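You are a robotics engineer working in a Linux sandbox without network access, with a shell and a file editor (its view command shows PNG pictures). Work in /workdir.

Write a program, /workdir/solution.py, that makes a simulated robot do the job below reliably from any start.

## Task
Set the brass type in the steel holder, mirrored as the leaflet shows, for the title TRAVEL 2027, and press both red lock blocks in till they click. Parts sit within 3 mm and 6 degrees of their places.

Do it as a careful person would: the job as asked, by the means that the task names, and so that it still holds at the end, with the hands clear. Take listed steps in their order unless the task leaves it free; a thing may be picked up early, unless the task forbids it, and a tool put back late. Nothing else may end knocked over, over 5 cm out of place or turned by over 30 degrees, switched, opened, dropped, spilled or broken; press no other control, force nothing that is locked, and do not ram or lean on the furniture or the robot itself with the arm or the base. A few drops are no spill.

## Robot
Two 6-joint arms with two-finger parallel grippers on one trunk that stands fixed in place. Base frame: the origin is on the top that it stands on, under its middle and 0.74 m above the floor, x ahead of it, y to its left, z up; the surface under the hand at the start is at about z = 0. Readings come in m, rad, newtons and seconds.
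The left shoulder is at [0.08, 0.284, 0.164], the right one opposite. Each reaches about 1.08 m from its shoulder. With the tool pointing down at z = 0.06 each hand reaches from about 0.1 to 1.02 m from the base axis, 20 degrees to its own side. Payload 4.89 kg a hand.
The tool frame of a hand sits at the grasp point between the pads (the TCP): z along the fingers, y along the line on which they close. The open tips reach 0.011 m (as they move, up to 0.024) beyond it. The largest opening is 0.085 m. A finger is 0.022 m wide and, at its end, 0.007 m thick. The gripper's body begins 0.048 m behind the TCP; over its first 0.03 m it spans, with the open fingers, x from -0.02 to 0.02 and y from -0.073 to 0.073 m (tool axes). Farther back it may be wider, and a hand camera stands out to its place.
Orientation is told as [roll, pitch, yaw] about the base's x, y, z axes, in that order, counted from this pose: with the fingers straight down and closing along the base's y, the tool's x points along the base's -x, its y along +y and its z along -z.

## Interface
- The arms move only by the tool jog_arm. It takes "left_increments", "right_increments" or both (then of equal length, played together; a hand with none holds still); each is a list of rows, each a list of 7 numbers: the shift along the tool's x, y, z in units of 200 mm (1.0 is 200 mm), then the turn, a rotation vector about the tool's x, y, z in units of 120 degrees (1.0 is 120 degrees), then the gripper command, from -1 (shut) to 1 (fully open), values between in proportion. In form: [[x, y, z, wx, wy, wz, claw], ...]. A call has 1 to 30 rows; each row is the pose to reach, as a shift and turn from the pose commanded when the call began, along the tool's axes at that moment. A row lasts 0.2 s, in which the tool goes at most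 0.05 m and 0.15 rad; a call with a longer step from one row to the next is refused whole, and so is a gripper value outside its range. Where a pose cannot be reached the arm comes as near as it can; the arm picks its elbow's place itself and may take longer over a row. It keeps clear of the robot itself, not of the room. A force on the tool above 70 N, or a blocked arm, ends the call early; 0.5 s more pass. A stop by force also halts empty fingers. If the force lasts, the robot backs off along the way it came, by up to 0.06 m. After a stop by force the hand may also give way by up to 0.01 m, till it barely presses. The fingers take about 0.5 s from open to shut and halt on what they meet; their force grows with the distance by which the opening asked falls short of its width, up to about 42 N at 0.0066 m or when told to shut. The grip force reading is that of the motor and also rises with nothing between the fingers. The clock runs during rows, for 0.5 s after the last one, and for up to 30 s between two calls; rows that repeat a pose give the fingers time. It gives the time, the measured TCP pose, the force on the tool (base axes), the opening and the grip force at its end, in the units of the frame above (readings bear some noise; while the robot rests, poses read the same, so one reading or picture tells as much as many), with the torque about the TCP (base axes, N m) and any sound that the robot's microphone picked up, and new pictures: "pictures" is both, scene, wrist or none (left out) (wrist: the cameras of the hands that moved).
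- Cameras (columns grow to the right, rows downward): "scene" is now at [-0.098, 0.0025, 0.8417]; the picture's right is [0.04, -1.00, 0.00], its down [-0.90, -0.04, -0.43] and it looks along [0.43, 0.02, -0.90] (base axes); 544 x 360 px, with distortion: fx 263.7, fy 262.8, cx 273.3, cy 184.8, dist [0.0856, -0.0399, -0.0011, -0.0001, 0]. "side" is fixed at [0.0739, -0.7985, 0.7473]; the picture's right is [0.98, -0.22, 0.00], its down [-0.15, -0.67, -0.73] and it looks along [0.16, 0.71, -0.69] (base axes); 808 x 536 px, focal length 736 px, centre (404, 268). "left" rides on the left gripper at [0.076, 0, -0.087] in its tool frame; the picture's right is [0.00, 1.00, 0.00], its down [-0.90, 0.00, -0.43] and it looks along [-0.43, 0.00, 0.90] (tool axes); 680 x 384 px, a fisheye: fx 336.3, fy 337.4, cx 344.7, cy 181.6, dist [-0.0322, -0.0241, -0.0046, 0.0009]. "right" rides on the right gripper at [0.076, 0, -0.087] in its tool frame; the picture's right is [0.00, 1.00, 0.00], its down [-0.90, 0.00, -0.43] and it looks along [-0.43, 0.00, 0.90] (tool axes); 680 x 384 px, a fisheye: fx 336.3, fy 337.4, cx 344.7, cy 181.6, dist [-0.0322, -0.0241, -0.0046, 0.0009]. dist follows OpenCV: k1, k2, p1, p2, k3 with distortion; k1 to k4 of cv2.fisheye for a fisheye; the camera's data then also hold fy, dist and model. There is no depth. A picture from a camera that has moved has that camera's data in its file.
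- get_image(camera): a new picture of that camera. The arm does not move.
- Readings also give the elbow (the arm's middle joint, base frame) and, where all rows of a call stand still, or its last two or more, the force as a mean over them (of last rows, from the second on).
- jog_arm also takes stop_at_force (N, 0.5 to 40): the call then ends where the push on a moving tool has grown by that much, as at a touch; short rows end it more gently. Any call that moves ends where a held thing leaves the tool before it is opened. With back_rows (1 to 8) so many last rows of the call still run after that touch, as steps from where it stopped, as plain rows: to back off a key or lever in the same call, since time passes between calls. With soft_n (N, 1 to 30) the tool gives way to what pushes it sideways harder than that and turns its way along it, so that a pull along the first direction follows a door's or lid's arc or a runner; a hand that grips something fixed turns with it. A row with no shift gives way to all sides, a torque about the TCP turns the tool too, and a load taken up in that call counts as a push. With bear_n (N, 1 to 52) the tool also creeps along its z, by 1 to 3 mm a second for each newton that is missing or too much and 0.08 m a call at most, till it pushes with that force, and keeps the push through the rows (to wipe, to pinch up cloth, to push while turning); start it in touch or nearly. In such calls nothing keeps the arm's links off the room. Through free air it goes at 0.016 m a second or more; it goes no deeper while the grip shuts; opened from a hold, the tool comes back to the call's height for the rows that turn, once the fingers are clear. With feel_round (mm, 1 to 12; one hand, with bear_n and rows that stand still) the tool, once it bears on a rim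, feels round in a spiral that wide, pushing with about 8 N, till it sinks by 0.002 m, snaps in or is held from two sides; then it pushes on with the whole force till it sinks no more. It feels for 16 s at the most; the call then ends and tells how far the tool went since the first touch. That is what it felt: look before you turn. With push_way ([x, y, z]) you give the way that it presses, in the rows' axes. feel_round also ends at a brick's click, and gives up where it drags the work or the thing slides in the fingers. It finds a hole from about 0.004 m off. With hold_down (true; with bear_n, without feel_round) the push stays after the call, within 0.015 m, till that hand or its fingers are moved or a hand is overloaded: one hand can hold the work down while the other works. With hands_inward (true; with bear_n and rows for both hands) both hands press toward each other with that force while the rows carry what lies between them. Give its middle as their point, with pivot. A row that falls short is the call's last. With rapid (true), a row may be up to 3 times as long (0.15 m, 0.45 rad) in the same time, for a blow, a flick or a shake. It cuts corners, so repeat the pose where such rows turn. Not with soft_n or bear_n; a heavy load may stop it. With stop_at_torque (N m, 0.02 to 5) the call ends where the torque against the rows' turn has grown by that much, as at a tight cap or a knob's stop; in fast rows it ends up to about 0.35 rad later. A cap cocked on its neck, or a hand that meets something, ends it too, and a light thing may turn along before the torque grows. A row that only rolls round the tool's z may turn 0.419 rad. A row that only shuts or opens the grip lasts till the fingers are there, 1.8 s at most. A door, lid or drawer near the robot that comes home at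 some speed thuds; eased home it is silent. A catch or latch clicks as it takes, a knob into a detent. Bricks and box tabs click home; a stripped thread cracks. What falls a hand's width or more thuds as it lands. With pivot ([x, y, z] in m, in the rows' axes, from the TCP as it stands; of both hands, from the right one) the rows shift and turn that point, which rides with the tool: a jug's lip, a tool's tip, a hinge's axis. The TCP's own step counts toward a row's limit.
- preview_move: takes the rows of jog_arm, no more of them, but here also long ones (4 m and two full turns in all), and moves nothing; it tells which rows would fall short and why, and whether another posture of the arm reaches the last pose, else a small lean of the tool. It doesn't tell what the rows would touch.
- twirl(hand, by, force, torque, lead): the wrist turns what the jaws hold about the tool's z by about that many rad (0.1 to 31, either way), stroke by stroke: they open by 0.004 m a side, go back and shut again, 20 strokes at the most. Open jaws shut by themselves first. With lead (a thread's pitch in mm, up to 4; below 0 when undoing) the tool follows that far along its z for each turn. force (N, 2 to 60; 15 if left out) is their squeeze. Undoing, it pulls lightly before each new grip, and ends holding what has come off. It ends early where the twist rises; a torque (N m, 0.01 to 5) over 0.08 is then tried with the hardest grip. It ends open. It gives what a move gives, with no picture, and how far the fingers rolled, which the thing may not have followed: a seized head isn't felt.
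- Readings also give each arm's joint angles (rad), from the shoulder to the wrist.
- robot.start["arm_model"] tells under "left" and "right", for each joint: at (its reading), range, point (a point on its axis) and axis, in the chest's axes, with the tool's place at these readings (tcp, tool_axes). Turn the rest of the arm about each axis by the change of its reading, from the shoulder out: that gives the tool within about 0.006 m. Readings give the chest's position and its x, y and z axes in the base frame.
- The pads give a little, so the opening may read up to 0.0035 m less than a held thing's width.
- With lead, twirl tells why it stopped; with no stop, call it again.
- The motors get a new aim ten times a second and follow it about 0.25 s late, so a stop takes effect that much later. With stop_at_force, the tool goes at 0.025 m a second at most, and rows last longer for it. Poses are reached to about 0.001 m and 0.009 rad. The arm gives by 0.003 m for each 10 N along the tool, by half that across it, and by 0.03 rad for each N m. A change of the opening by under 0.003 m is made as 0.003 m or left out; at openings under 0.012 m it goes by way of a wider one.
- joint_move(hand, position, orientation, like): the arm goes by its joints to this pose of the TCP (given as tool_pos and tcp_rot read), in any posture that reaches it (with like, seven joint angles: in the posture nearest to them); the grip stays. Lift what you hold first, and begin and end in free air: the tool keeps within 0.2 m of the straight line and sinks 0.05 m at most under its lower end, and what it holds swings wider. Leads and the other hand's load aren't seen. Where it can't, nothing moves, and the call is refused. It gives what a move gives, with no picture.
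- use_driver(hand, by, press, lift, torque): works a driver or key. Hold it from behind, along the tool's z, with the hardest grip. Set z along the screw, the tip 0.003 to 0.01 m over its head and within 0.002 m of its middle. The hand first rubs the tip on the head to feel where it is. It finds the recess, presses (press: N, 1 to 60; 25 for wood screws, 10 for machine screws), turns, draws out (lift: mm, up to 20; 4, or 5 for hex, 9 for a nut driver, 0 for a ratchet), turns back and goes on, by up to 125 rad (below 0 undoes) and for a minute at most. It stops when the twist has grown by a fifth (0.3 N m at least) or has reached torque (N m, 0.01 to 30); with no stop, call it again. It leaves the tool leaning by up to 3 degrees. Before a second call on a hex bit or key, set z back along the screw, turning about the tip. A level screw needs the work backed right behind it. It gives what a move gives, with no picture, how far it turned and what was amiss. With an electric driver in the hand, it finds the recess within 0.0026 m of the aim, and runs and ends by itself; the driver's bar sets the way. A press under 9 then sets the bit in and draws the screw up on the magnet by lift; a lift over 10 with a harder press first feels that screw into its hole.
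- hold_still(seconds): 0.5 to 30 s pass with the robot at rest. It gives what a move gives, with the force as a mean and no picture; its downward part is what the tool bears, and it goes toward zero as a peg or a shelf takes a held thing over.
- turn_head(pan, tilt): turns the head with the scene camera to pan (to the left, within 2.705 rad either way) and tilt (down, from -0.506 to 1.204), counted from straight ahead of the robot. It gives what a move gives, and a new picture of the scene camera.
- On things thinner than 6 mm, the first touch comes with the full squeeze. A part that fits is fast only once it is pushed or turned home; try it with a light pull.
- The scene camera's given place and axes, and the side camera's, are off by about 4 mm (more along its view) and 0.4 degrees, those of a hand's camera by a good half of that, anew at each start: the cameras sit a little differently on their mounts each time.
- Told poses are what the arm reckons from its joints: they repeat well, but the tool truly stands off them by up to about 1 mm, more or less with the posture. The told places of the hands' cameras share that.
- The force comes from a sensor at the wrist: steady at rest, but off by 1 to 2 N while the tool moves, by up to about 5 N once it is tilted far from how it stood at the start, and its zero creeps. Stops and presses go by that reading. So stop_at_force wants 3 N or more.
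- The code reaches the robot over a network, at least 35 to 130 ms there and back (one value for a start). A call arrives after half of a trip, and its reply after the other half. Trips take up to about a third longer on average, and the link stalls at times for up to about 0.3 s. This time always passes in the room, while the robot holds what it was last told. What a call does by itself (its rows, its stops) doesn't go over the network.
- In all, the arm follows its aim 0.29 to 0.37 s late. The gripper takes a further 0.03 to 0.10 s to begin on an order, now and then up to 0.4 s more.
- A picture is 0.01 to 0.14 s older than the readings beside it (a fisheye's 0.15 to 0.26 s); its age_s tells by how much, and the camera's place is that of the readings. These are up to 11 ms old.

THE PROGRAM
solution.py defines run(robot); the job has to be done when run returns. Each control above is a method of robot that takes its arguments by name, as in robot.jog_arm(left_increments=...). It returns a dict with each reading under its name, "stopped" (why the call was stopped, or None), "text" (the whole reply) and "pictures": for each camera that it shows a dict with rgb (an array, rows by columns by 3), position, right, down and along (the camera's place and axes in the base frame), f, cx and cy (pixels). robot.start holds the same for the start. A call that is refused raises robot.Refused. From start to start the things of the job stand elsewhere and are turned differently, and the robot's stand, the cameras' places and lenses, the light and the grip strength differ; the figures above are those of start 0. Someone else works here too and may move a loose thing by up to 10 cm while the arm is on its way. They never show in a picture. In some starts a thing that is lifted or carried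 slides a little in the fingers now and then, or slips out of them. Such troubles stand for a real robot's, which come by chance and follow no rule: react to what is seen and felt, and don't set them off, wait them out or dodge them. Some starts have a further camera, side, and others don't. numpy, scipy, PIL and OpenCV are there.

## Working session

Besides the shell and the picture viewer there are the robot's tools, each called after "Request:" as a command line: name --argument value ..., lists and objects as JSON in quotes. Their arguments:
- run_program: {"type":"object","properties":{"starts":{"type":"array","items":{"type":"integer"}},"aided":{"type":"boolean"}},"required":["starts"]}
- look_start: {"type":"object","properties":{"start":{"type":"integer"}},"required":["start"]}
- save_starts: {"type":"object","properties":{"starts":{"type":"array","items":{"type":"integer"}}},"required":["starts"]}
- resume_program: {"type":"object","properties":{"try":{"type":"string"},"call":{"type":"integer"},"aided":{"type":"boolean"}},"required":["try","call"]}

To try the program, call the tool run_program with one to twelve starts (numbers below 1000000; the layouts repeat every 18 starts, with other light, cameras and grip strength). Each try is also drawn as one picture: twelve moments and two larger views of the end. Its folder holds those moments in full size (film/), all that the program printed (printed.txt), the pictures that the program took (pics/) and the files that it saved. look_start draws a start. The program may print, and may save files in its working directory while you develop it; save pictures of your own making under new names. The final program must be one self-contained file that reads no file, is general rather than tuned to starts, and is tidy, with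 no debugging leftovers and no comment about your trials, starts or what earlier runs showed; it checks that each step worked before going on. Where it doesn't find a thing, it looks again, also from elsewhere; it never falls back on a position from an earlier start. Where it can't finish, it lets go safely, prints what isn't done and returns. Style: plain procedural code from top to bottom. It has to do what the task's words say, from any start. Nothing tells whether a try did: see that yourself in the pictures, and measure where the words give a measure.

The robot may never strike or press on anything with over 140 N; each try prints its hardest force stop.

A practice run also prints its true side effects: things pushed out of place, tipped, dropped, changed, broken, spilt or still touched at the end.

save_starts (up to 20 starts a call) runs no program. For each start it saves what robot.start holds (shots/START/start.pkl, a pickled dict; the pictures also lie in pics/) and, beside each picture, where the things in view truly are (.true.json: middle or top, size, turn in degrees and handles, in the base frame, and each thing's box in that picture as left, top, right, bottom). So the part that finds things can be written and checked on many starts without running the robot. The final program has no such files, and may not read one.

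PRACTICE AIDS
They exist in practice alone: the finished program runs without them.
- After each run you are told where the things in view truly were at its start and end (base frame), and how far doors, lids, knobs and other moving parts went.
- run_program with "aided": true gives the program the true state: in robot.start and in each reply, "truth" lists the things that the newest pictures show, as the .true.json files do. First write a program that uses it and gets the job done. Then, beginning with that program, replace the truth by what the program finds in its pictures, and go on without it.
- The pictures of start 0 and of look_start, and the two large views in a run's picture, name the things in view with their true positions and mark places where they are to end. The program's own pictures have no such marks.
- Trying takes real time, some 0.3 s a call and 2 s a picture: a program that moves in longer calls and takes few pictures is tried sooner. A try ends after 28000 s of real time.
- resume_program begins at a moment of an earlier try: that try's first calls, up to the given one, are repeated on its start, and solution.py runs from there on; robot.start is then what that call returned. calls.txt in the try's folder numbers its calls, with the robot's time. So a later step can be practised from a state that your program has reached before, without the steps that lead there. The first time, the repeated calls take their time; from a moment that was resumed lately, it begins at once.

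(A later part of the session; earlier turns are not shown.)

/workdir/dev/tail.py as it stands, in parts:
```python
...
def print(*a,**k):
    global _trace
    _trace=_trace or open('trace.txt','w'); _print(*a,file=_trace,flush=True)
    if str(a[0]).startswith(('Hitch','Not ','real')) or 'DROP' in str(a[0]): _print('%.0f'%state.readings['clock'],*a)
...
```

View /tmp/a.png

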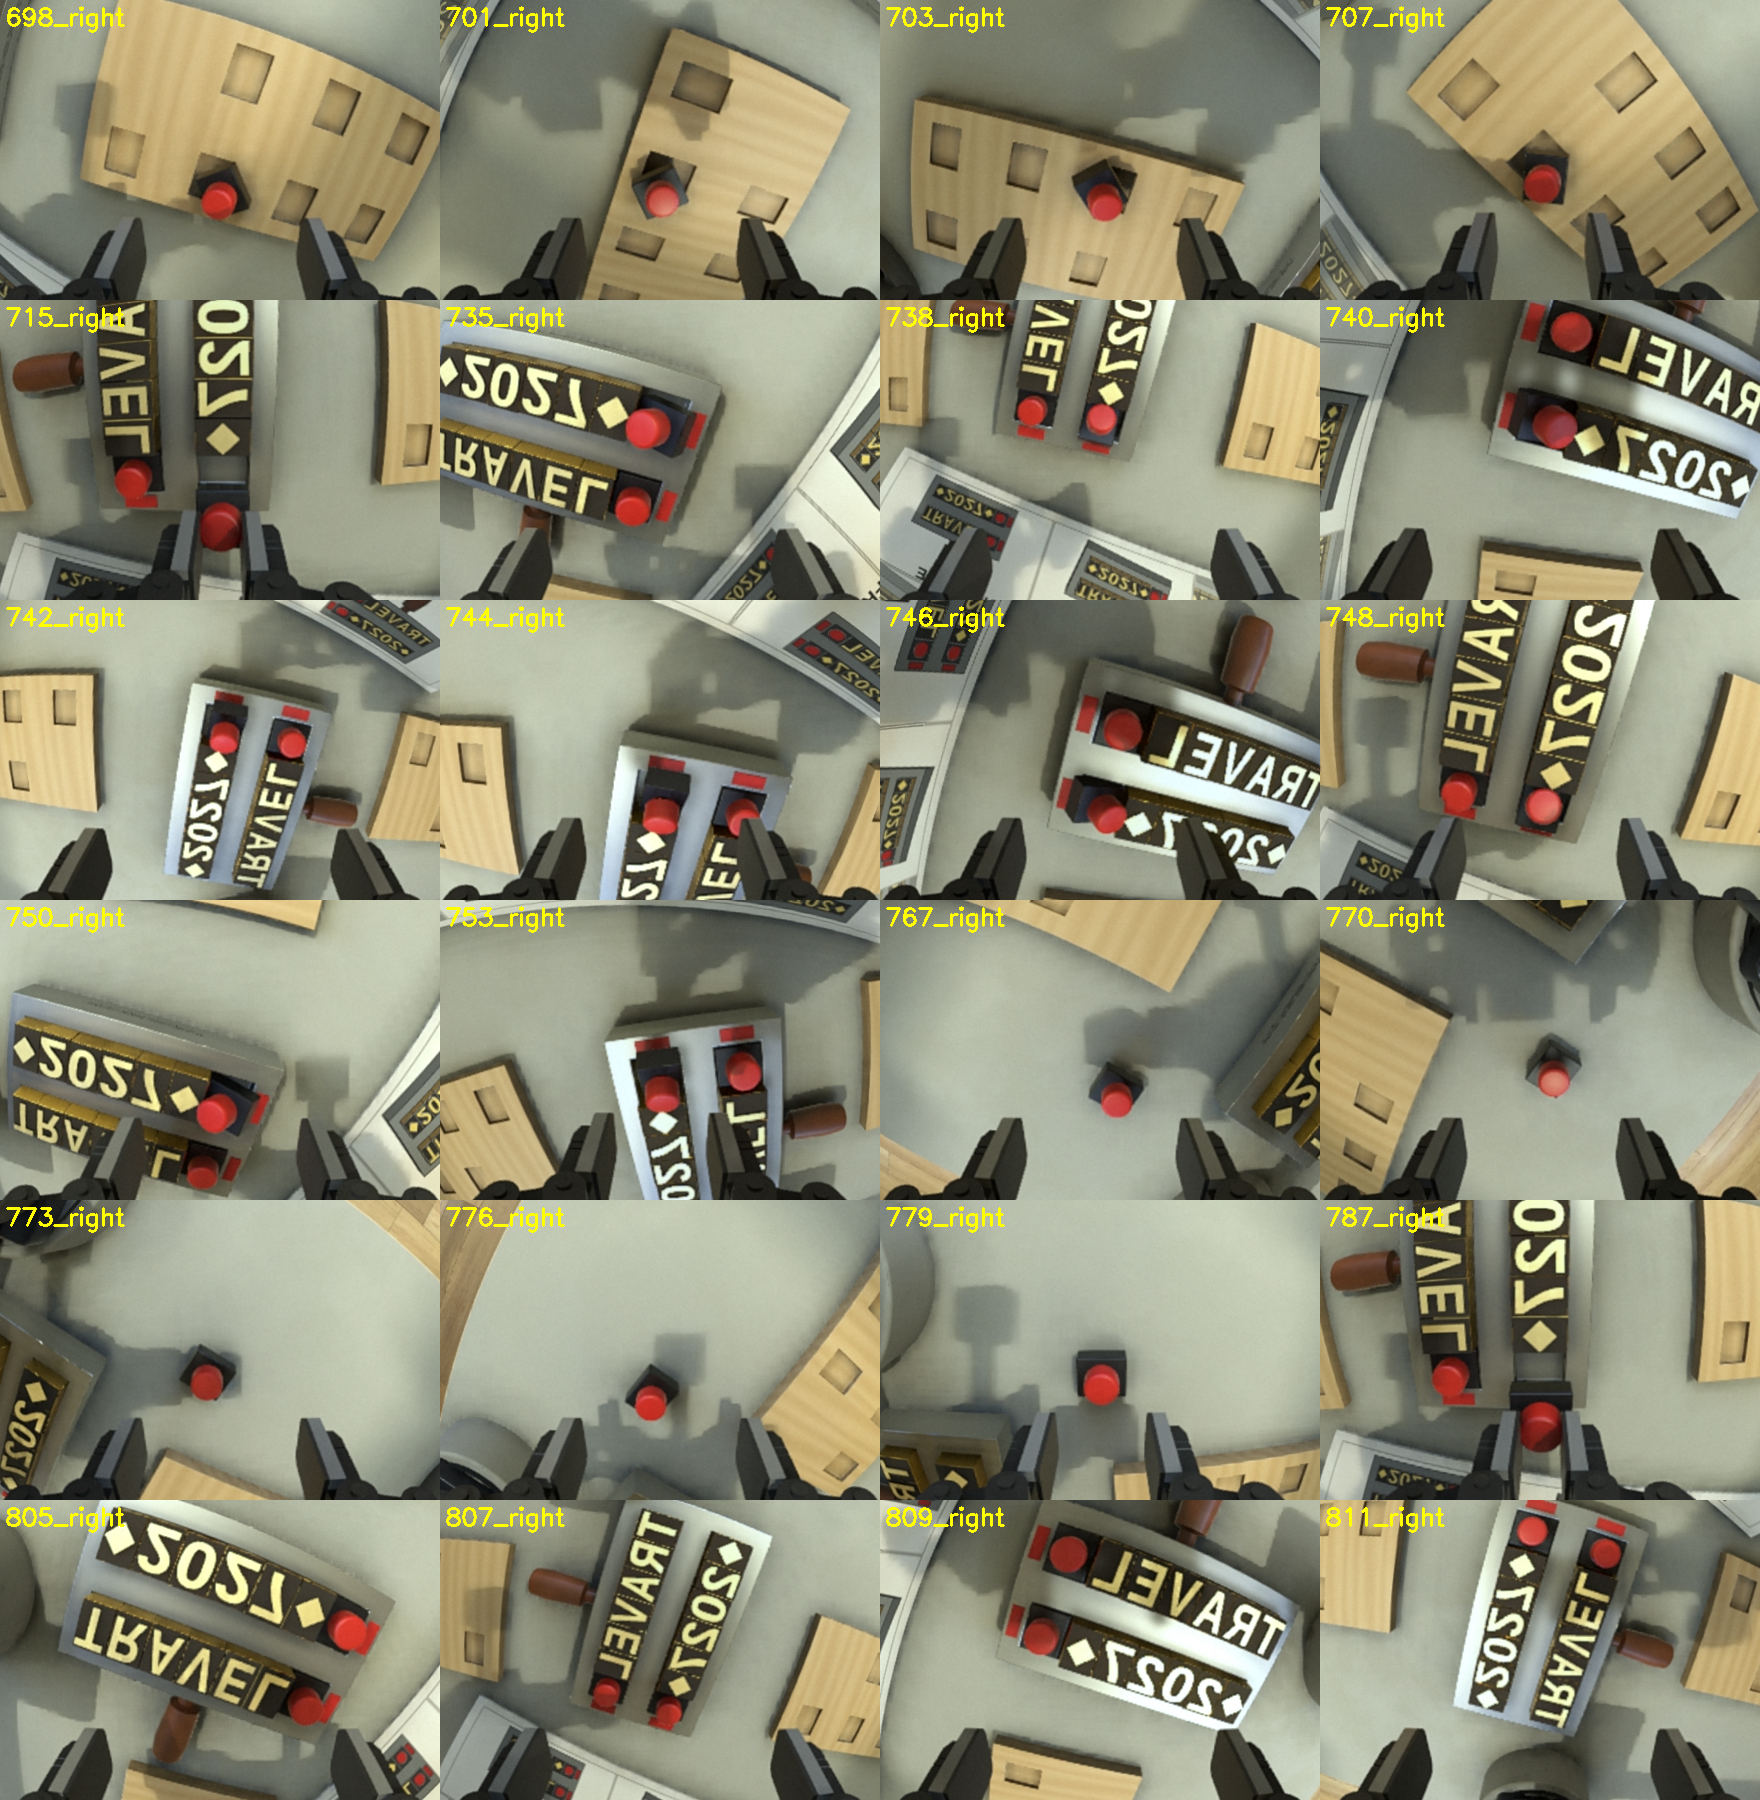

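Request:
run_program --starts '[233,234,235,236,237,238,239,240,241,242,243,244]' --aided false

```text
start 233: the program ran to its end; ended at 1147 s after 588 calls; force stops 0; side effects: none; picture: runs/042_start233/film.png
truly, at the start (base frame, m): steel type holder middle [0.218, -0.041, 0.015], turned -86.0 degrees; letter t type middle [0.221, 0.164, 0.02], turned -90.0 degrees; letter r type middle [0.159, -0.38, 0.012], turned -123.0 degrees; letter a type middle [0.159, 0.216, 0.02], turned -90.0 degrees; letter v type middle [0.112, -0.186, 0.012], turned -77.0 degrees; letter e type middle [0.221, 0.268, 0.02], turned -90.0 degrees; letter l type middle [0.159, -0.276, 0.02], turned -90.0 degrees; diamond type middle [0.221, -0.276, 0.02], turned -90.0 degrees; figure two type middle [0.159, 0.164, 0.02], turned -90.0 degrees; figure nought type middle [0.221, 0.216, 0.02], turned -90.0 degrees; figure two type middle [0.221, -0.172, 0.02], turned -90.0 degrees; figure seven type middle [0.159, -0.224, 0.02], turned -90.0 degrees; diamond type middle [0.15, 0.318, 0.012], turned -159.0 degrees; red lock block middle [0.239, 0.309, 0.013], turned 170.0 degrees; red lock block middle [0.238, -0.377, 0.013], turned 28.0 degrees; type leaflet middle [0.431, -0.009, 0.133], turned -89.0 degrees
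truly, at the end (base frame, m): steel type holder middle [0.218, -0.041, 0.015], turned -86.0 degrees; letter t type middle [0.219, -0.098, 0.03], turned -86.0 degrees; letter r type middle [0.217, -0.08, 0.03], turned -86.0 degrees; letter a type middle [0.216, -0.062, 0.03], turned -86.0 degrees; letter v type middle [0.215, -0.044, 0.03], turned -86.0 degrees; letter e type middle [0.214, -0.026, 0.03], turned -86.0 degrees; letter l type middle [0.213, -0.008, 0.03], turned -86.0 degrees; diamond type middle [0.175, -0.1, 0.03], turned -86.0 degrees; figure two type middle [0.173, -0.082, 0.03], turned -86.0 degrees; figure nought type middle [0.172, -0.065, 0.03], turned -86.0 degrees; figure two type middle [0.171, -0.047, 0.03], turned -86.0 degrees; figure seven type middle [0.17, -0.029, 0.03], turned -86.0 degrees; diamond type middle [0.169, -0.011, 0.03], turned -87.0 degrees; red lock block middle [0.168, 0.011, 0.031], turned -87.0 degrees; red lock block middle [0.212, 0.014, 0.031], turned 93.0 degrees
Hitch with the lock: a part slipped out of the fingers.
Hitch with the 0: a part slipped out of the fingers.

start 234: the program ran to its end; ended at 871 s after 407 calls; force stops 0; side effects: none; picture: runs/042_start234/film.png
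truly, at the start (base frame, m): steel type holder middle [0.195, -0.033, 0.015], turned 91.0 degrees; letter t type middle [0.221, 0.164, 0.02], turned -90.0 degrees; letter r type middle [0.228, -0.327, 0.02], turned -90.0 degrees; letter a type middle [0.159, 0.216, 0.02], turned -90.0 degrees; letter v type middle [0.228, -0.223, 0.02], turned -90.0 degrees; letter e type middle [0.254, 0.317, 0.012], turned -179.0 degrees; letter l type middle [0.166, -0.275, 0.02], turned -90.0 degrees; diamond type middle [0.228, -0.275, 0.02], turned -90.0 degrees; figure two type middle [0.217, 0.31, 0.012], turned 75.0 degrees; figure nought type middle [0.221, 0.216, 0.02], turned -90.0 degrees; figure two type middle [0.228, -0.171, 0.02], turned -90.0 degrees; figure seven type middle [0.222, -0.368, 0.012], turned 160.0 degrees; diamond type middle [0.221, 0.112, 0.02], turned -90.0 degrees; red lock block middle [0.159, 0.268, 0.021], turned -90.0 degrees; red lock block middle [0.166, -0.327, 0.021], turned -90.0 degrees; type leaflet middle [0.435, -0.018, 0.133], turned -102.0 degrees
truly, at the end (base frame, m): steel type holder middle [0.195, -0.033, 0.015], turned 91.0 degrees; letter t type middle [0.197, 0.024, 0.03], turned 91.0 degrees; letter r type middle [0.198, 0.006, 0.03], turned 91.0 degrees; letter a type middle [0.198, -0.012, 0.03], turned 91.0 degrees; letter v type middle [0.198, -0.03, 0.03], turned 91.0 degrees; letter e type middle [0.199, -0.048, 0.03], turned 91.0 degrees; letter l type middle [0.199, -0.066, 0.03], turned 91.0 degrees; diamond type middle [0.241, 0.025, 0.03], turned -89.0 degrees; figure two type middle [0.242, -0.029, 0.03], turned 91.0 degrees; figure nought type middle [0.242, -0.011, 0.03], turned -89.0 degrees;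 figure two type middle [0.242, 0.007, 0.03], turned 91.0 degrees; figure seven type middle [0.242, -0.047, 0.03], turned 91.0 degrees; diamond type middle [0.243, -0.065, 0.03], turned -89.0 degrees; red lock block middle [0.243, -0.087, 0.031], turned -89.0 degrees; red lock block middle [0.199, -0.087, 0.031], turned 91.0 degrees

start 235: the program ran to its end; ended at 940 s after 450 calls; force stops 0; side effects: none; picture: runs/042_start235/film.png
truly, at the start (base frame, m): steel type holder middle [0.2, -0.089, 0.015], turned -79.0 degrees; letter t type middle [0.115, 0.131, 0.009], turned -179.0 degrees; letter r type middle [0.221, -0.378, 0.02], turned -90.0 degrees; letter a type middle [0.172, 0.165, 0.02], turned -91.0 degrees; letter v type middle [0.259, -0.322, 0.012], turned 169.0 degrees; letter e type middle [0.235, 0.216, 0.02], turned -91.0 degrees; letter l type middle [0.159, -0.326, 0.02], turned -90.0 degrees; diamond type middle [0.221, -0.326, 0.02], turned -90.0 degrees; figure two type middle [0.171, 0.113, 0.02], turned -91.0 degrees; figure nought type middle [0.162, 0.27, 0.012], turned -82.0 degrees; figure two type middle [0.221, -0.222, 0.02], turned -90.0 degrees; figure seven type middle [0.159, -0.274, 0.02], turned -90.0 degrees; diamond type middle [0.232, 0.06, 0.02], turned -91.0 degrees; red lock block middle [0.173, 0.217, 0.021], turned -91.0 degrees; red lock block middle [0.228, -0.43, 0.013], turned -17.0 degrees; teal t-shirt middle [0.434, -0.68, 0.03], its own corners (two of the hem, then the upper outer ends) [[0.356, -0.659, 0.002], [0.422, -0.709, 0.005], [0.421, -0.766, 0.001], [0.379, -0.591, 0.001]], the middle of its top edge [0.532, -0.705, 0.009], 18% lying open
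truly, at the end (base frame, m): steel type holder middle [0.199, -0.09, 0.015], turned -79.0 degrees; letter t type middle [0.207, -0.146, 0.03], turned -79.0 degrees; letter r type middle [0.204, -0.128, 0.03], turned -79.0 degrees; letter a type middle [0.2, -0.111, 0.03], turned -79.0 degrees; letter v type middle [0.197, -0.093, 0.03], turned -79.0 degrees; letter e type middle [0.193, -0.075, 0.03], turned -79.0 degrees; letter l type middle [0.19, -0.058, 0.03], turned -79.0 degrees; diamond type middle [0.147, -0.066, 0.03], turned -79.0 degrees; figure two type middle [0.161, -0.137, 0.03], turned -79.0 degrees; figure nought type middle [0.157, -0.119, 0.03], turned -79.0 degrees; figure two type middle [0.154, -0.101, 0.03], turned -79.0 degrees; figure seven type middle [0.15, -0.084, 0.03], turned -79.0 degrees; diamond type middle [0.164, -0.154, 0.03], turned -79.0 degrees; red lock block middle [0.143, -0.045, 0.031], turned -79.0 degrees; red lock block middle [0.186, -0.036, 0.031], turned 102.0 degrees

start 236: the program ran to its end; ended at 848 s after 447 calls; force stops 0; side effects: none; picture: runs/042_start236/film.png
truly, at the start (base frame, m): steel type holder middle [0.216, 0.028, 0.015], turned -80.0 degrees; letter t type middle [0.221, 0.214, 0.02], turned -90.0 degrees; letter r type middle [0.195, -0.329, 0.012], turned -161.0 degrees; letter a type middle [0.159, 0.266, 0.02], turned -90.0 degrees; letter v type middle [0.221, -0.165, 0.02], turned -84.0 degrees; letter e type middle [0.232, 0.367, 0.012], turned 118.0 degrees; letter l type middle [0.166, -0.224, 0.02], turned -84.0 degrees; diamond type middle [0.135, -0.33, 0.012], turned -139.0 degrees; figure two type middle [0.189, 0.362, 0.012], turned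 -46.0 degrees; figure nought type middle [0.259, 0.214, 0.012], turned 20.0 degrees; figure two type middle [0.216, -0.113, 0.02], turned -84.0 degrees; figure seven type middle [0.16, -0.172, 0.02], turned -84.0 degrees; diamond type middle [0.221, 0.162, 0.02], turned -90.0 degrees; red lock block middle [0.121, 0.26, 0.013], turned 177.0 degrees; red lock block middle [0.171, -0.275, 0.021], turned -84.0 degrees; type leaflet middle [0.436, 0.004, 0.133], turned -89.0 degrees
truly, at the end (base frame, m): steel type holder middle [0.216, 0.028, 0.015], turned -80.0 degrees; letter t type middle [0.223, -0.029, 0.03], turned -80.0 degrees; letter r type middle [0.22, -0.011, 0.03], turned -80.0 degrees; letter a type middle [0.216, 0.007, 0.03], turned -80.0 degrees; letter v type middle [0.213, 0.025, 0.03], turned -80.0 degrees; letter e type middle [0.21, 0.042, 0.03], turned -80.0 degrees; letter l type middle [0.207, 0.06, 0.03], turned -80.0 degrees; diamond type middle [0.163, 0.052, 0.03], turned -80.0 degrees; figure two type middle [0.17, 0.017, 0.03], turned -80.0 degrees; figure nought type middle [0.173, -0.001, 0.03], turned -80.0 degrees; figure two type middle [0.176, -0.019, 0.03], turned -80.0 degrees; figure seven type middle [0.167, 0.034, 0.03], turned -80.0 degrees; diamond type middle [0.179, -0.037, 0.03], turned -80.0 degrees; red lock block middle [0.16, 0.073, 0.031], turned -79.0 degrees; red lock block middle [0.203, 0.081, 0.031], turned -79.0 degrees

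start 237: the program ran to its end; ended at 866 s after 424 calls; force stops 0; side effects: none; picture: runs/042_start237/film.png
truly, at the start (base frame, m): steel type holder middle [0.184, 0.005, 0.015], turned -5.0 degrees; letter t type middle [0.148, 0.363, 0.012], turned 64.0 degrees; letter r type middle [0.221, -0.278, 0.02], turned -90.0 degrees; letter a type middle [0.154, 0.259, 0.02], turned -78.0 degrees; letter v type middle [0.221, -0.174, 0.02], turned -90.0 degrees; letter e type middle [0.21, 0.368, 0.012], turned -116.0 degrees; letter l type middle [0.159, -0.226, 0.02], turned -90.0 degrees; diamond type middle [0.221, -0.226, 0.02], turned -90.0 degrees; figure two type middle [0.127, 0.149, 0.012], turned 96.0 degrees; figure nought type middle [0.215, 0.272, 0.02], turned -78.0 degrees; figure two type middle [0.221, -0.122, 0.02], turned -90.0 degrees; figure seven type middle [0.159, -0.174, 0.02], turned -90.0 degrees; diamond type middle [0.236, 0.17, 0.02], turned -78.0 degrees; red lock block middle [0.143, 0.31, 0.021], turned -78.0 degrees; red lock block middle [0.218, -0.324, 0.013], turned -16.0 degrees; type leaflet middle [0.429, 0.053, 0.133], turned -92.0 degrees
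truly, at the end (base frame, m): steel type holder middle [0.184, 0.005, 0.015], turned -4.0 degrees; letter t type middle [0.24, -0.002, 0.03], turned -4.0 degrees; letter r type middle [0.222, -0.001, 0.03], turned -4.0 degrees; letter a type middle [0.204, 0.0, 0.03], turned -4.0 degrees; letter v type middle [0.186, 0.001, 0.03], turned -4.0 degrees; letter e type middle [0.168, 0.003, 0.03], turned -4.0 degrees; letter l type middle [0.15, 0.004, 0.03], turned -4.0 degrees; diamond type middle [0.237, -0.046, 0.03], turned -4.0 degrees; figure two type middle [0.219, -0.045, 0.03], turned -4.0 degrees; figure nought type middle [0.201, -0.044, 0.03], turned -4.0 degrees; figure two type middle [0.183, -0.043, 0.03], turned -4.0 degrees; figure seven type middle [0.165, -0.041, 0.03], turned -4.0 degrees; diamond type middle [0.147, -0.04, 0.03], turned -4.0 degrees; red lock block middle [0.126, -0.038, 0.031], turned 176.0 degrees; red lock block middle [0.129, 0.006, 0.031], turned -4.0 degrees
Hitch with the lock: the lock is not where it was seen.

start 238: the program ran to its end; ended at 920 s after 473 calls; force stops 0; side effects: none; picture: runs/042_start238/film.png
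truly, at the start (base frame, m): steel type holder middle [0.182, 0.022, 0.015], turned -83.0 degrees; letter t type middle [0.221, 0.214, 0.02], turned -90.0 degrees; letter r type middle [0.159, -0.279, 0.02], turned -91.0 degrees; letter a type middle [0.159, 0.266, 0.02], turned -90.0 degrees; letter v type middle [0.221, -0.174, 0.02], turned -90.0 degrees; letter e type middle [0.157, 0.36, 0.012], turned 18.0 degrees; letter l type middle [0.159, -0.226, 0.02], turned -90.0 degrees; diamond type middle [0.221, -0.226, 0.02], turned -90.0 degrees; figure two type middle [0.121, 0.268, 0.012], turned -164.0 degrees; figure nought type middle [0.221, 0.266, 0.02], turned -90.0 degrees; figure two type middle [0.221, -0.122, 0.02], turned -90.0 degrees; figure seven type middle [0.258, -0.242, 0.012], turned -179.0 degrees; diamond type middle [0.221, 0.162, 0.02], turned -90.0 degrees; red lock block middle [0.259, 0.363, 0.013], turned -166.0 degrees; red lock block middle [0.193, -0.318, 0.013], turned -177.0 degrees; type leaflet middle [0.426, 0.01, 0.133], turned -100.0 degrees
truly, at the end (base frame, m): steel type holder middle [0.182, 0.022, 0.015], turned -83.0 degrees; letter t type middle [0.186, -0.035, 0.03], turned -83.0 degrees; letter r type middle [0.184, -0.017, 0.03], turned -83.0 degrees; letter a type middle [0.182, 0.001, 0.03], turned -83.0 degrees; letter v type middle [0.179, 0.019, 0.03], turned -83.0 degrees; letter e type middle [0.177, 0.037, 0.03], turned -83.0 degrees; letter l type middle [0.175, 0.055, 0.03], turned -83.0 degrees; diamond type middle [0.132, 0.049, 0.03], turned -83.0 degrees; figure two type middle [0.136, 0.014, 0.03], turned -83.0 degrees; figure nought type middle [0.138, -0.004, 0.03], turned -83.0 degrees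; figure two type middle [0.14, -0.022, 0.03], turned -83.0 degrees; figure seven type middle [0.134, 0.031, 0.03], turned -83.0 degrees; diamond type middle [0.142, -0.04, 0.03], turned -83.0 degrees; red lock block middle [0.129, 0.071, 0.031], turned -83.0 degrees; red lock block middle [0.173, 0.076, 0.031], turned -84.0 degrees
Hitch with the 7: the fingers did not close on the 7 as they should.

start 239: the program ran to its end; ended at 897 s after 457 calls; force stops 0; side effects: none; picture: runs/042_start239/film.png
truly, at the start (base frame, m): steel type holder middle [0.156, 0.034, 0.015], turned 95.0 degrees; letter t type middle [0.232, 0.36, 0.012], turned -145.0 degrees; letter r type middle [0.221, -0.278, 0.02], turned -90.0 degrees; letter a type middle [0.159, 0.266, 0.02], turned -90.0 degrees; letter v type middle [0.221, -0.174, 0.02], turned -90.0 degrees; letter e type middle [0.165, 0.36, 0.012], turned 57.0 degrees; letter l type middle [0.121, -0.299, 0.012], turned 7.0 degrees; diamond type middle [0.221, -0.226, 0.02], turned -90.0 degrees; figure two type middle [0.258, 0.276, 0.012], turned 172.0 degrees; figure nought type middle [0.257, 0.213, 0.012], turned -2.0 degrees; figure two type middle [0.166, -0.329, 0.012], turned -105.0 degrees; figure seven type middle [0.159, -0.174, 0.02], turned -90.0 degrees; diamond type middle [0.221, 0.162, 0.02], turned -90.0 degrees; red lock block middle [0.159, 0.318, 0.021], turned -90.0 degrees; red lock block middle [0.159, -0.278, 0.021], turned -90.0 degrees; type leaflet middle [0.433, 0.095, 0.133], turned -95.0 degrees
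truly, at the end (base frame, m): steel type holder middle [0.156, 0.034, 0.015], turned 95.0 degrees; letter t type middle [0.154, 0.091, 0.03], turned 95.0 degrees; letter r type middle [0.156, 0.073, 0.03], turned 95.0 degrees; letter a type middle [0.157, 0.055, 0.03], turned 95.0 degrees; letter v type middle [0.159, 0.037, 0.03], turned 95.0 degrees; letter e type middle [0.16, 0.019, 0.03], turned 95.0 degrees; letter l type middle [0.162, 0.001, 0.03], turned 95.0 degrees; diamond type middle [0.205, 0.005, 0.03], turned -85.0 degrees; figure two type middle [0.203, 0.041, 0.03], turned 95.0 degrees; figure nought type middle [0.201, 0.059, 0.03], turned -85.0 degrees; figure two type middle [0.199, 0.077, 0.03], turned 95.0 degrees; figure seven type middle [0.204, 0.023, 0.03], turned 95.0 degrees; diamond type middle [0.198, 0.095, 0.03], turned -85.0 degrees; red lock block middle [0.207, -0.016, 0.031], turned -85.0 degrees; red lock block middle [0.164, -0.02, 0.031], turned -86.0 degrees
Hitch with the E: a part slipped out of the fingers.

start 240: the program ran to its end; ended at 1198 s after 604 calls; force stops 0; side effects: none; picture: runs/042_start240/film.png
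truly, at the start (base frame, m): steel type holder middle [0.192, 0.066, 0.015], turned -90.0 degrees; letter t type middle [0.221, 0.264, 0.02], turned -90.0 degrees; letter r type middle [0.229, -0.225, 0.02], turned -88.0 degrees; letter a type middle [0.159, 0.316, 0.02], turned -90.0 degrees; letter v type middle [0.225, -0.121, 0.02], turned -88.0 degrees; letter e type middle [0.221, 0.368, 0.02], turned -90.0 degrees; letter l type middle [0.131, -0.271, 0.012], turned -44.0 degrees; diamond type middle [0.227, -0.173, 0.02], turned -88.0 degrees; figure two type middle [0.171, 0.409, 0.012], turned -109.0 degrees; figure nought type middle [0.221, 0.316, 0.02], turned -90.0 degrees; figure two type middle [0.224, -0.069, 0.02], turned -88.0 degrees; figure seven type middle [0.214, -0.28, 0.009], turned 145.0 degrees; diamond type middle [0.102, 0.192, 0.009], turned -176.0 degrees; red lock block middle [0.236, 0.412, 0.013], turned 62.0 degrees; red lock block middle [0.167, -0.227, 0.021], turned -88.0 degrees; type leaflet middle [0.434, 0.087, 0.133], turned -73.0 degrees
truly, at the end (base frame, m): steel type holder middle [0.192, 0.066, 0.015], turned -90.0 degrees; letter t type middle [0.189, 0.009, 0.03], turned -90.0 degrees; letter r type middle [0.189, 0.027, 0.03], turned -90.0 degrees; letter a type middle [0.189, 0.045, 0.03], turned -90.0 degrees; letter v type middle [0.189, 0.063, 0.03], turned -90.0 degrees; letter e type middle [0.189, 0.081, 0.03], turned -90.0 degrees; letter l type middle [0.189, 0.099, 0.03], turned -90.0 degrees; diamond type middle [0.146, 0.099, 0.03], turned -90.0 degrees; figure two type middle [0.145, 0.063, 0.03], turned -90.0 degrees; figure nought type middle [0.145, 0.045, 0.03], turned -90.0 degrees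; figure two type middle [0.145, 0.027, 0.03], turned -90.0 degrees; figure seven type middle [0.145, 0.081, 0.03], turned -90.0 degrees; diamond type middle [0.145, 0.009, 0.03], turned -90.0 degrees; red lock block middle [0.146, 0.121, 0.031], turned 89.0 degrees; red lock block middle [0.19, 0.12, 0.031], turned -90.0 degrees

start 241: the program ran to its end; ended at 1221 s after 660 calls; force stops 1, the hardest at 70 N; side effects: none; picture: runs/042_start241/film.png
truly, at the start (base frame, m): steel type holder middle [0.197, 0.015, 0.015], turned -102.0 degrees; letter t type middle [0.221, 0.214, 0.02], turned -90.0 degrees; letter r type middle [0.174, -0.324, 0.012], turned 15.0 degrees; letter a type middle [0.121, 0.248, 0.012], turned -19.0 degrees; letter v type middle [0.221, -0.174, 0.02], turned -90.0 degrees; letter e type middle [0.256, 0.369, 0.012], turned 17.0 degrees; letter l type middle [0.159, -0.226, 0.02], turned -90.0 degrees; diamond type middle [0.221, -0.226, 0.02], turned -90.0 degrees; figure two type middle [0.159, 0.214, 0.02], turned -90.0 degrees; figure nought type middle [0.216, 0.36, 0.012], turned 132.0 degrees; figure two type middle [0.221, -0.122, 0.02], turned -90.0 degrees; figure seven type middle [0.241, -0.325, 0.012], turned 12.0 degrees; diamond type middle [0.257, 0.242, 0.012], turned 177.0 degrees; red lock block middle [0.148, 0.365, 0.013], turned 126.0 degrees; red lock block middle [0.159, -0.278, 0.021], turned -90.0 degrees; type leaflet middle [0.432, 0.02, 0.133], turned -100.0 degrees
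truly, at the end (base frame, m): steel type holder middle [0.197, 0.015, 0.015], turned -102.0 degrees; letter t type middle [0.183, -0.04, 0.03], turned -102.0 degrees; letter r type middle [0.186, -0.022, 0.03], turned -102.0 degrees; letter a type middle [0.19, -0.004, 0.03], turned -102.0 degrees; letter v type middle [0.194, 0.013, 0.03], turned -102.0 degrees; letter e type middle [0.197, 0.031, 0.03], turned -102.0 degrees; letter l type middle [0.201, 0.048, 0.03], turned -102.0 degrees; diamond type middle [0.14, -0.031, 0.03], turned -102.0 degrees; figure two type middle [0.143, -0.013, 0.03], turned -102.0 degrees; figure nought type middle [0.147, 0.005, 0.03], turned 78.0 degrees; figure two type middle [0.151, 0.022, 0.03], turned -102.0 degrees; figure seven type middle [0.155, 0.04, 0.03], turned -102.0 degrees; diamond type middle [0.158, 0.057, 0.03], turned 78.0 degrees; red lock block middle [0.163, 0.078, 0.031], turned 79.0 degrees; red lock block middle [0.206, 0.069, 0.031], turned -102.0 degrees
Hitch with the V: a part slipped out of the fingers.
Hitch with the lock: the fingers did not close on the lock as they should.
Hitch with the 2: a part slipped out of the fingers.
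Hitch with the 7: a part slipped out of the fingers.
Hitch with the lock: a part slipped out of the fingers.

start 242: the program ran to its end; ended at 993 s after 472 calls; force stops 0; side effects: none; picture: runs/042_start242/film.png
truly, at the start (base frame, m): steel type holder middle [0.164, 0.0, 0.015], turned 175.0 degrees; letter t type middle [0.221, 0.214, 0.02], turned -90.0 degrees; letter r type middle [0.177, -0.328, 0.012], turned 23.0 degrees; letter a type middle [0.159, 0.266, 0.02], turned -90.0 degrees; letter v type middle [0.121, -0.248, 0.012], turned 178.0 degrees; letter e type middle [0.221, 0.318, 0.02], turned -90.0 degrees; letter l type middle [0.159, -0.226, 0.02], turned -90.0 degrees; diamond type middle [0.221, -0.226, 0.02], turned -90.0 degrees; figure two type middle [0.159, 0.214, 0.02], turned -90.0 degrees; figure nought type middle [0.175, 0.371, 0.012], turned -152.0 degrees; figure two type middle [0.221, -0.122, 0.02], turned -90.0 degrees; figure seven type middle [0.159, -0.174, 0.02], turned -90.0 degrees; diamond type middle [0.121, 0.139, 0.012], turned -91.0 degrees; red lock block middle [0.222, 0.361, 0.013], turned 167.0 degrees; red lock block middle [0.127, -0.32, 0.013], turned 108.0 degrees; type leaflet middle [0.42, 0.055, 0.133], turned -107.0 degrees
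truly, at the end (base frame, m): steel type holder middle [0.164, 0.0, 0.015], turned 175.0 degrees; letter t type middle [0.108, 0.008, 0.03], turned 175.0 degrees; letter r type middle [0.125, 0.006, 0.03], turned 175.0 degrees; letter a type middle [0.143, 0.005, 0.03], turned 175.0 degrees; letter v type middle [0.161, 0.003, 0.03], turned 175.0 degrees; letter e type middle [0.179, 0.002, 0.03], turned 175.0 degrees; letter l type middle [0.197, 0.0, 0.03], turned 175.0 degrees; diamond type middle [0.111, 0.052, 0.03], turned -5.0 degrees; figure two type middle [0.165, 0.047, 0.03], turned 175.0 degrees; figure nought type middle [0.147, 0.049, 0.03], turned -5.0 degrees; figure two type middle [0.129, 0.05, 0.03], turned 175.0 degrees; figure seven type middle [0.183, 0.045, 0.03], turned 175.0 degrees; diamond type middle [0.201, 0.044, 0.03], turned 175.0 degrees; red lock block middle [0.222, 0.042, 0.031], turned -5.0 degrees; red lock block middle [0.219, -0.002, 0.031], turned -5.0 degrees

start 243: the program ran to its end; ended at 1017 s after 522 calls; force stops 0; side effects: none; picture: runs/042_start243/film.png
truly, at the start (base frame, m): steel type holder middle [0.229, 0.012, 0.015], turned -88.0 degrees; letter t type middle [0.221, 0.214, 0.02], turned -90.0 degrees; letter r type middle [0.13, -0.33, 0.012], turned -49.0 degrees; letter a type middle [0.159, 0.266, 0.02], turned -90.0 degrees; letter v type middle [0.221, -0.174, 0.02], turned -90.0 degrees; letter e type middle [0.151, 0.368, 0.012], turned -6.0 degrees; letter l type middle [0.159, -0.226, 0.02], turned -90.0 degrees; diamond type middle [0.221, -0.226, 0.02], turned -90.0 degrees; figure two type middle [0.159, 0.214, 0.02], turned -90.0 degrees; figure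 nought type middle [0.224, 0.36, 0.012], turned 49.0 degrees; figure two type middle [0.1, -0.138, 0.009], turned 2.0 degrees; figure seven type middle [0.159, -0.174, 0.02], turned -90.0 degrees; diamond type middle [0.221, 0.162, 0.02], turned -90.0 degrees; red lock block middle [0.159, 0.318, 0.021], turned -90.0 degrees; red lock block middle [0.159, -0.278, 0.021], turned -90.0 degrees; type leaflet middle [0.438, -0.011, 0.133], turned -93.0 degrees
truly, at the end (base frame, m): steel type holder middle [0.229, 0.012, 0.015], turned -88.0 degrees; letter t type middle [0.228, -0.045, 0.03], turned -88.0 degrees; letter r type middle [0.228, -0.027, 0.03], turned -88.0 degrees; letter a type middle [0.227, -0.009, 0.03], turned -88.0 degrees; letter v type middle [0.227, 0.009, 0.03], turned -88.0 degrees; letter e type middle [0.226, 0.027, 0.03], turned -88.0 degrees; letter l type middle [0.225, 0.045, 0.03], turned -88.0 degrees; diamond type middle [0.185, -0.047, 0.03], turned -88.0 degrees; figure two type middle [0.183, 0.007, 0.03], turned -88.0 degrees; figure nought type middle [0.183, -0.011, 0.03], turned 92.0 degrees; figure two type middle [0.184, -0.029, 0.03], turned -88.0 degrees; figure seven type middle [0.182, 0.025, 0.03], turned -88.0 degrees; diamond type middle [0.181, 0.043, 0.03], turned -88.0 degrees; red lock block middle [0.18, 0.065, 0.031], turned 92.0 degrees; red lock block middle [0.224, 0.066, 0.031], turned -88.0 degrees

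start 244: the program ran to its end; ended at 968 s after 481 calls; force stops 0; side effects: none; picture: runs/042_start244/film.png
truly, at the start (base frame, m): steel type holder middle [0.202, -0.068, 0.015], turned 82.0 degrees; letter t type middle [0.221, 0.114, 0.02], turned -90.0 degrees; letter r type middle [0.169, -0.426, 0.012], turned -64.0 degrees; letter a type middle [0.159, 0.166, 0.02], turned -90.0 degrees; letter v type middle [0.121, -0.292, 0.012], turned 13.0 degrees; letter e type middle [0.221, 0.218, 0.02], turned -90.0 degrees; letter l type middle [0.159, -0.326, 0.02], turned -90.0 degrees; diamond type middle [0.263, -0.305, 0.012], turned 23.0 degrees; figure two type middle [0.221, 0.264, 0.012], turned 2.0 degrees; figure nought type middle [0.221, 0.166, 0.02], turned -90.0 degrees; figure two type middle [0.221, -0.222, 0.02], turned -90.0 degrees; figure seven type middle [0.259, -0.225, 0.012], turned 166.0 degrees; diamond type middle [0.156, 0.268, 0.012], turned -118.0 degrees; red lock block middle [0.159, 0.218, 0.021], turned -90.0 degrees; red lock block middle [0.256, -0.415, 0.013], turned -34.0 degrees; teal t-shirt middle [0.433, -0.68, 0.03], its own corners (two of the hem, then the upper outer ends) [[0.356, -0.659, 0.002], [0.422, -0.709, 0.005], [0.421, -0.766, 0.001], [0.378, -0.591, 0.001]], the middle of its top edge [0.532, -0.705, 0.009], 18% lying open
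truly, at the end (base frame, m): steel type holder middle [0.202, -0.068, 0.015], turned 82.0 degrees; letter t type middle [0.214, -0.012, 0.03], turned 82.0 degrees; letter r type middle [0.211, -0.03, 0.03], turned 82.0 degrees; letter a type middle [0.208, -0.048, 0.03], turned 82.0 degrees; letter v type middle [0.206, -0.066, 0.03], turned 82.0 degrees; letter e type middle [0.203, -0.084, 0.03], turned 82.0 degrees; letter l type middle [0.201, -0.101, 0.03], turned 82.0 degrees; diamond type middle [0.257, -0.019, 0.03], turned -98.0 degrees; figure two type middle [0.249, -0.072, 0.03], turned 82.0 degrees; figure nought type middle [0.252, -0.054, 0.03], turned -98.0 degrees; figure two type middle [0.255, -0.037, 0.03], turned 82.0 degrees; figure seven type middle [0.247, -0.09, 0.03], turned 82.0 degrees; diamond type middle [0.244, -0.108, 0.03], turned -98.0 degrees; red lock block middle [0.241, -0.129, 0.031], turned -99.0 degrees; red lock block middle [0.197, -0.123, 0.031], turned -98.0 degrees
Hitch with the R: the fingers did not close on the R as they should.
```

```bash
cd /workdir/runs/042_start241 && grep -v -E "s (jog_arm|preview_move)$" calls.txt | head; cat printed.txt; ls film; python3 - <<'E'
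L=[l.split() for l in open('calls.txt')]
t=[float(l[1]) for l in L]
# runs of bear_n-like calls (about 2.0 s each)
s=''
for i in range(1,len(L)):
    s+=('%s:%.1f '%(L[i][0],t[i]-t[i-1]) if L[i][3]=='jog_arm' else '| ')
import re
s=re.sub(r'(\| )+','| ',s)
print(s[-1700:])
E
```

```text
Hitch with the V: a part slipped out of the fingers.
Hitch with the lock: the fingers did not close on the lock as they should.
Hitch with the 2: a part slipped out of the fingers.
Hitch with the 7: a part slipped out of the fingers.
Hitch with the lock: a part slipped out of the fingers.
00_0s.png
01_41s.png
02_94s.png
03_138s.png
04_221s.png
05_309s.png
06_390s.png
07_540s.png
08_752s.png
09_983s.png
10_1091s.png
11_1221s.png
:16.3 406:4.4 407:4.3 408:2.1 409:1.4 410:4.3 411:4.3 412:2.9 | 415:3.5 416:1.5 417:1.9 418:1.1 419:1.6 420:3.3 421:1.5 422:2.2 423:0.9 424:2.0 425:1.1 426:1.3 427:1.5 | 429:4.5 430:2.0 | 432:4.5 | 434:4.7 | 436:4.8 | 439:4.3 440:4.0 441:1.5 442:2.1 443:1.1 444:1.7 445:3.8 446:1.5 447:2.1 448:1.0 449:1.6 450:1.2 451:1.3 452:1.5 | 454:4.3 | 456:3.9 | 458:4.2 | 460:3.8 | 462:3.5 463:1.4 464:2.3 465:1.1 466:1.7 | 468:4.3 469:1.6 470:2.6 471:1.2 472:1.7 | 474:4.3 475:2.3 | 477:4.3 478:1.4 | 480:4.3 481:1.7 | 483:4.4 484:1.5 | 486:4.3 487:1.3 488:1.4 489:2.3 490:1.2 491:1.7 | 493:4.3 494:4.3 495:1.3 496:2.6 497:1.1 498:1.8 | 500:4.0 | 502:4.3 503:1.3 | 505:4.4 506:1.5 | 508:4.3 509:1.3 | 512:4.3 513:1.5 514:2.1 515:1.2 516:1.7 517:4.5 518:1.5 519:2.3 520:0.9 521:1.9 522:1.1 523:1.3 524:1.5 525:5.0 526:4.3 527:4.1 528:4.3 529:4.4 530:2.9 | 533:3.7 534:1.5 535:2.1 536:1.1 537:1.3 538:1.1 | 540:3.9 | 542:4.3 | 544:4.5 | 546:4.4 | 549:4.3 550:3.7 551:1.5 552:2.1 553:1.1 554:1.8 555:4.3 556:1.3 557:1.5 558:2.2 559:1.0 560:1.5 561:1.2 562:1.3 563:1.5 | 566:4.4 567:1.5 568:1.5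 569:2.1 570:1.1 571:1.8 572:4.7 573:1.5 574:2.2 575:0.9 576:1.7 577:1.1 578:1.3 579:1.5 580:4.4 581:4.3 582:4.7 583:4.4 584:4.3 585:2.9 | 587:3.3 | 589:4.3 | 591:4.7 | 594:4.5 595:1.6 596:1.4 597:2.3 598:1.1 599:1.2 600:1.3 601:1.1 602:1.7 603:2.6 604:1.2 | 606:3.9 | 608:3.9 | 610:3.9 | 612:3.9 | 614:1.7 | 616:4.0 | 618:3.9 | 620:3.7 | 623:4.5 624:1.4 625:1.9 626:1.1 627:1.2 628:1.3 629:1.1 630:1.5 631:2.6 632:1.4 633:1.3 634:1.9 635:1.1 636:1.1 637:7.8 638:1.2 639:1.5 640:1.1 641:1.3 642:2.3 643:1.9 644:2.0 645:1.5 646:1.5 647:1.4 | 649:4.8 650:1.5 | 652:4.1 | 654:4.2 | 656:3.9 657:6.2 658:4.4 659:4.3 660:2.5 
```

View /workdir/runs/042_start241/film.png

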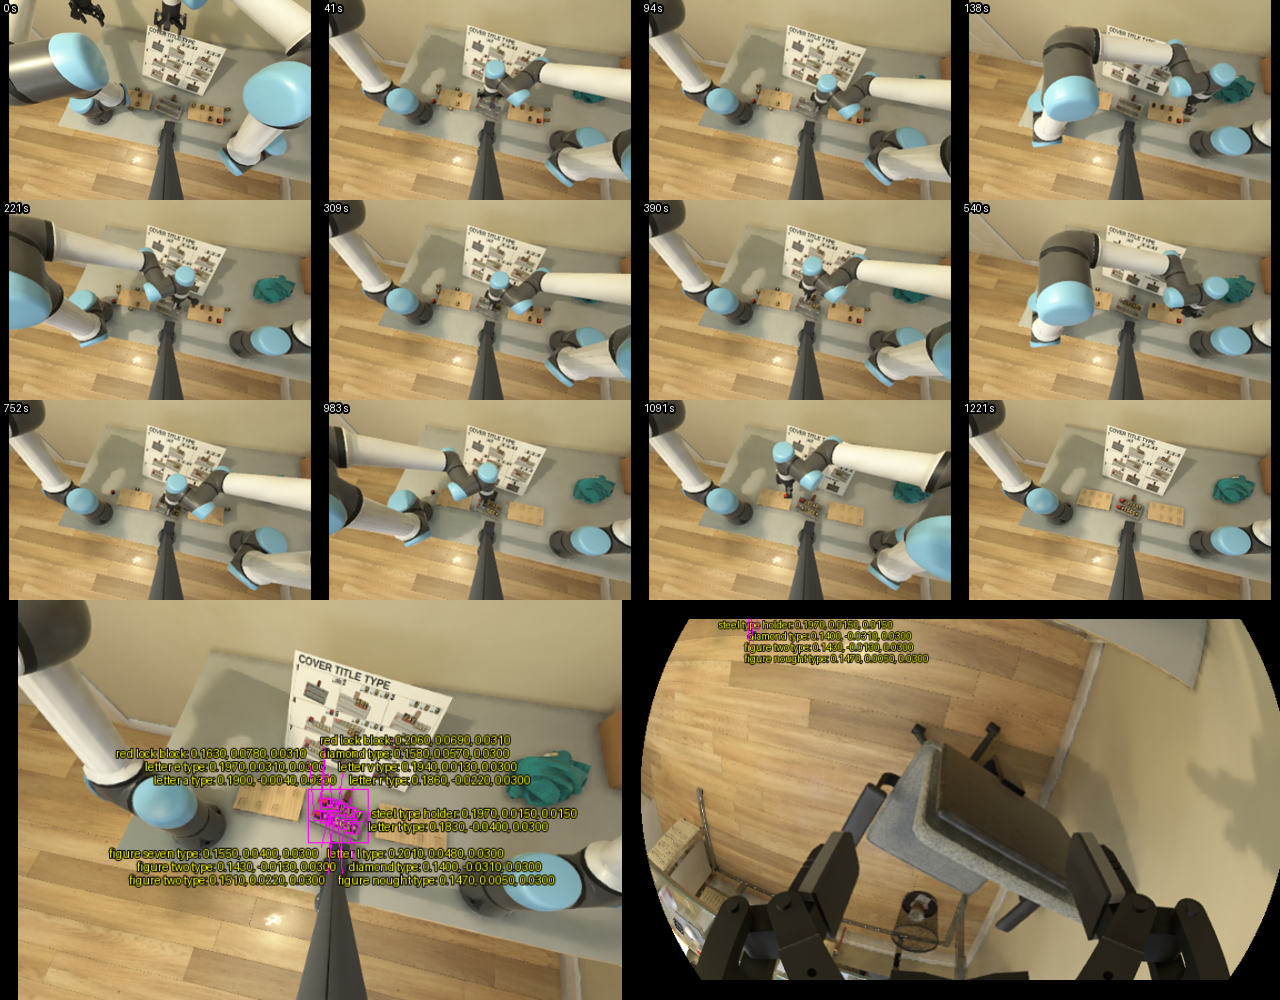

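```bash
cd /workdir && cp solution.py dev/final_v9.py && cat > solution.py <<'E'
def run(robot):
    print(robot.start["stopped"])
    print(robot.start["text"][-900:])
E
```

```text
(no output)
```

Request:
resume_program --try "042_start241" --call 645

```text
start 241: the program ran to its end; ended at 1182 s after 0 calls; force stops 1, the hardest at 70 N; side effects: quoin is still touched; picture: runs/043_start241/film.png
truly, at the start (base frame, m): steel type holder middle [0.197, 0.015, 0.015], turned -102.0 degrees; letter t type middle [0.221, 0.214, 0.02], turned -90.0 degrees; letter r type middle [0.174, -0.324, 0.012], turned 15.0 degrees; letter a type middle [0.121, 0.248, 0.012], turned -19.0 degrees; letter v type middle [0.221, -0.174, 0.02], turned -90.0 degrees; letter e type middle [0.256, 0.369, 0.012], turned 17.0 degrees; letter l type middle [0.159, -0.226, 0.02], turned -90.0 degrees; diamond type middle [0.221, -0.226, 0.02], turned -90.0 degrees; figure two type middle [0.159, 0.214, 0.02], turned -90.0 degrees; figure nought type middle [0.216, 0.36, 0.012], turned 132.0 degrees; figure two type middle [0.221, -0.122, 0.02], turned -90.0 degrees; figure seven type middle [0.241, -0.325, 0.012], turned 12.0 degrees; diamond type middle [0.257, 0.242, 0.012], turned 177.0 degrees; red lock block middle [0.148, 0.365, 0.013], turned 126.0 degrees; red lock block middle [0.159, -0.278, 0.021], turned -90.0 degrees; type leaflet middle [0.432, 0.02, 0.133], turned -100.0 degrees
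truly, at the end (base frame, m): steel type holder middle [0.197, 0.015, 0.015], turned -102.0 degrees; letter t type middle [0.183, -0.04, 0.03], turned -102.0 degrees; letter r type middle [0.186, -0.022, 0.03], turned -102.0 degrees; letter a type middle [0.19, -0.004, 0.03], turned -102.0 degrees; letter v type middle [0.194, 0.013, 0.03], turned -102.0 degrees; letter e type middle [0.197, 0.031, 0.03], turned -102.0 degrees; letter l type middle [0.201, 0.048, 0.03], turned -102.0 degrees; diamond type middle [0.14, -0.031, 0.03], turned -102.0 degrees; figure two type middle [0.143, -0.013, 0.03], turned -102.0 degrees; figure nought type middle [0.147, 0.005, 0.03], turned 78.0 degrees; figure two type middle [0.151, 0.022, 0.03], turned -102.0 degrees; figure seven type middle [0.155, 0.04, 0.03], turned -102.0 degrees; diamond type middle [0.158, 0.057, 0.03], turned 78.0 degrees; red lock block middle [0.163, 0.078, 0.031], turned 79.0 degrees; red lock block middle [0.206, 0.069, 0.031], turned -102.0 degrees; left type case middle [0.19, 0.24, 0.006], turned -90.0 degrees
None
s: [-0.242, 0.6398, 0.5001]
left_tcp_rot: [0.002, 0.0, 2.878]
left_wrist_force: [0.8, 0.2, -0.4]
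left_mean force: [0.97, 0.16, -0.38]
left_wrist_torque: [0.01, 0.11, -0.03]
left_width: 0.0324
left_grip_force: 0.0
left_joint angles: [-2.878, -0.251, 0.0, 1.384, 1.131, 1.573, 0.0]
left_elbow: [0.164, 0.3992, 0.5759]
right_tool_pos: [0.1623, 0.0787, 0.0683]
right_tcp_rot: [-0.004, -0.002, 1.356]
right_wrist_force: [-0.3, -1.2, 0.6]
right_mean force: [-0.21, -0.96, 1.25]
right_wrist_torque: [0.11, -0.07, -0.03]
right_width: 0.0101
right_grip_force: 0.0
right_joint angles: [1.103, 0.246, 0.0, 2.072, 2.32, 1.574, -0.251]
right_elbow: [0.1001, -0.325, 0.5761]
right joints allow a turn about the tool's z of: [3.316, -2.793]
chest position: [-0.0001, -0.0001, 0.1641]
chest axes: [[1.0, 0.0, 0.0], [0.0, 1.0, 0.0], [0.0, 0.0, 1.0]]
head pan, tilt: [0.211, 1.211]
stops so far: 1, the hardest at 70 N
```

```bash
cd /workdir && cp dev/final_v9.py solution.py && md5sum solution.py
```

```text
1cb8ceec46de69abcd5e3826cb836350  solution.py
```

```bash
cd /workdir && cat > solution.py <<'E'
def run(robot):
    print(robot.start["stopped"])
    print([l for l in robot.start["text"].splitlines() if any(k in l for k in ("stops so far", "heard", "tool_pos", "width", "wrist_force", "tcp_rot"))])
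E
cd runs/042_start241; python3 - <<'E'
L=[l.split() for l in open('calls.txt')]
t=[float(l[1]) for l in L]
s=''
for i in range(205,405):
    s+=('%s:%.1f '%(L[i][0],t[i]-t[i-1]) if L[i][3]=='jog_arm' else '| ')
import re
print(re.sub(r'(\| )+','| ',s))
E
```

```text
206:1.5 207:2.2 208:0.9 209:1.6 210:1.1 211:1.3 212:1.5 | 214:3.9 | 216:1.5 | 218:1.6 | 220:1.5 | 321:1.5 322:1.4 323:1.9 324:2.0 325:0.9 326:1.1 327:1.1 328:1.8 | 330:1.6 | 332:1.5 | 334:1.5 | 336:1.5 | 338:4.3 339:1.3 | 341:3.9 | 343:4.4 | 345:4.1 | 348:4.3 349:1.3 350:1.4 351:2.2 352:1.1 353:1.1 354:1.4 355:1.1 356:1.5 357:3.7 358:1.5 359:1.3 360:1.4 361:1.0 362:1.1 363:11.3 364:8.7 365:1.2 366:1.5 367:1.1 368:1.3 369:1.9 370:2.0 371:1.2 372:1.1 373:1.5 | 376:3.3 377:1.5 378:1.9 379:1.1 380:1.6 381:2.9 382:1.4 383:2.6 384:0.9 385:1.8 386:1.6 387:1.3 388:1.5 | 391:2.5 392:1.4 393:2.0 394:1.1 395:1.4 396:1.1 | 398:4.7 | 400:3.9 | 402:3.9 | 404:3.9 405:16.3 
```

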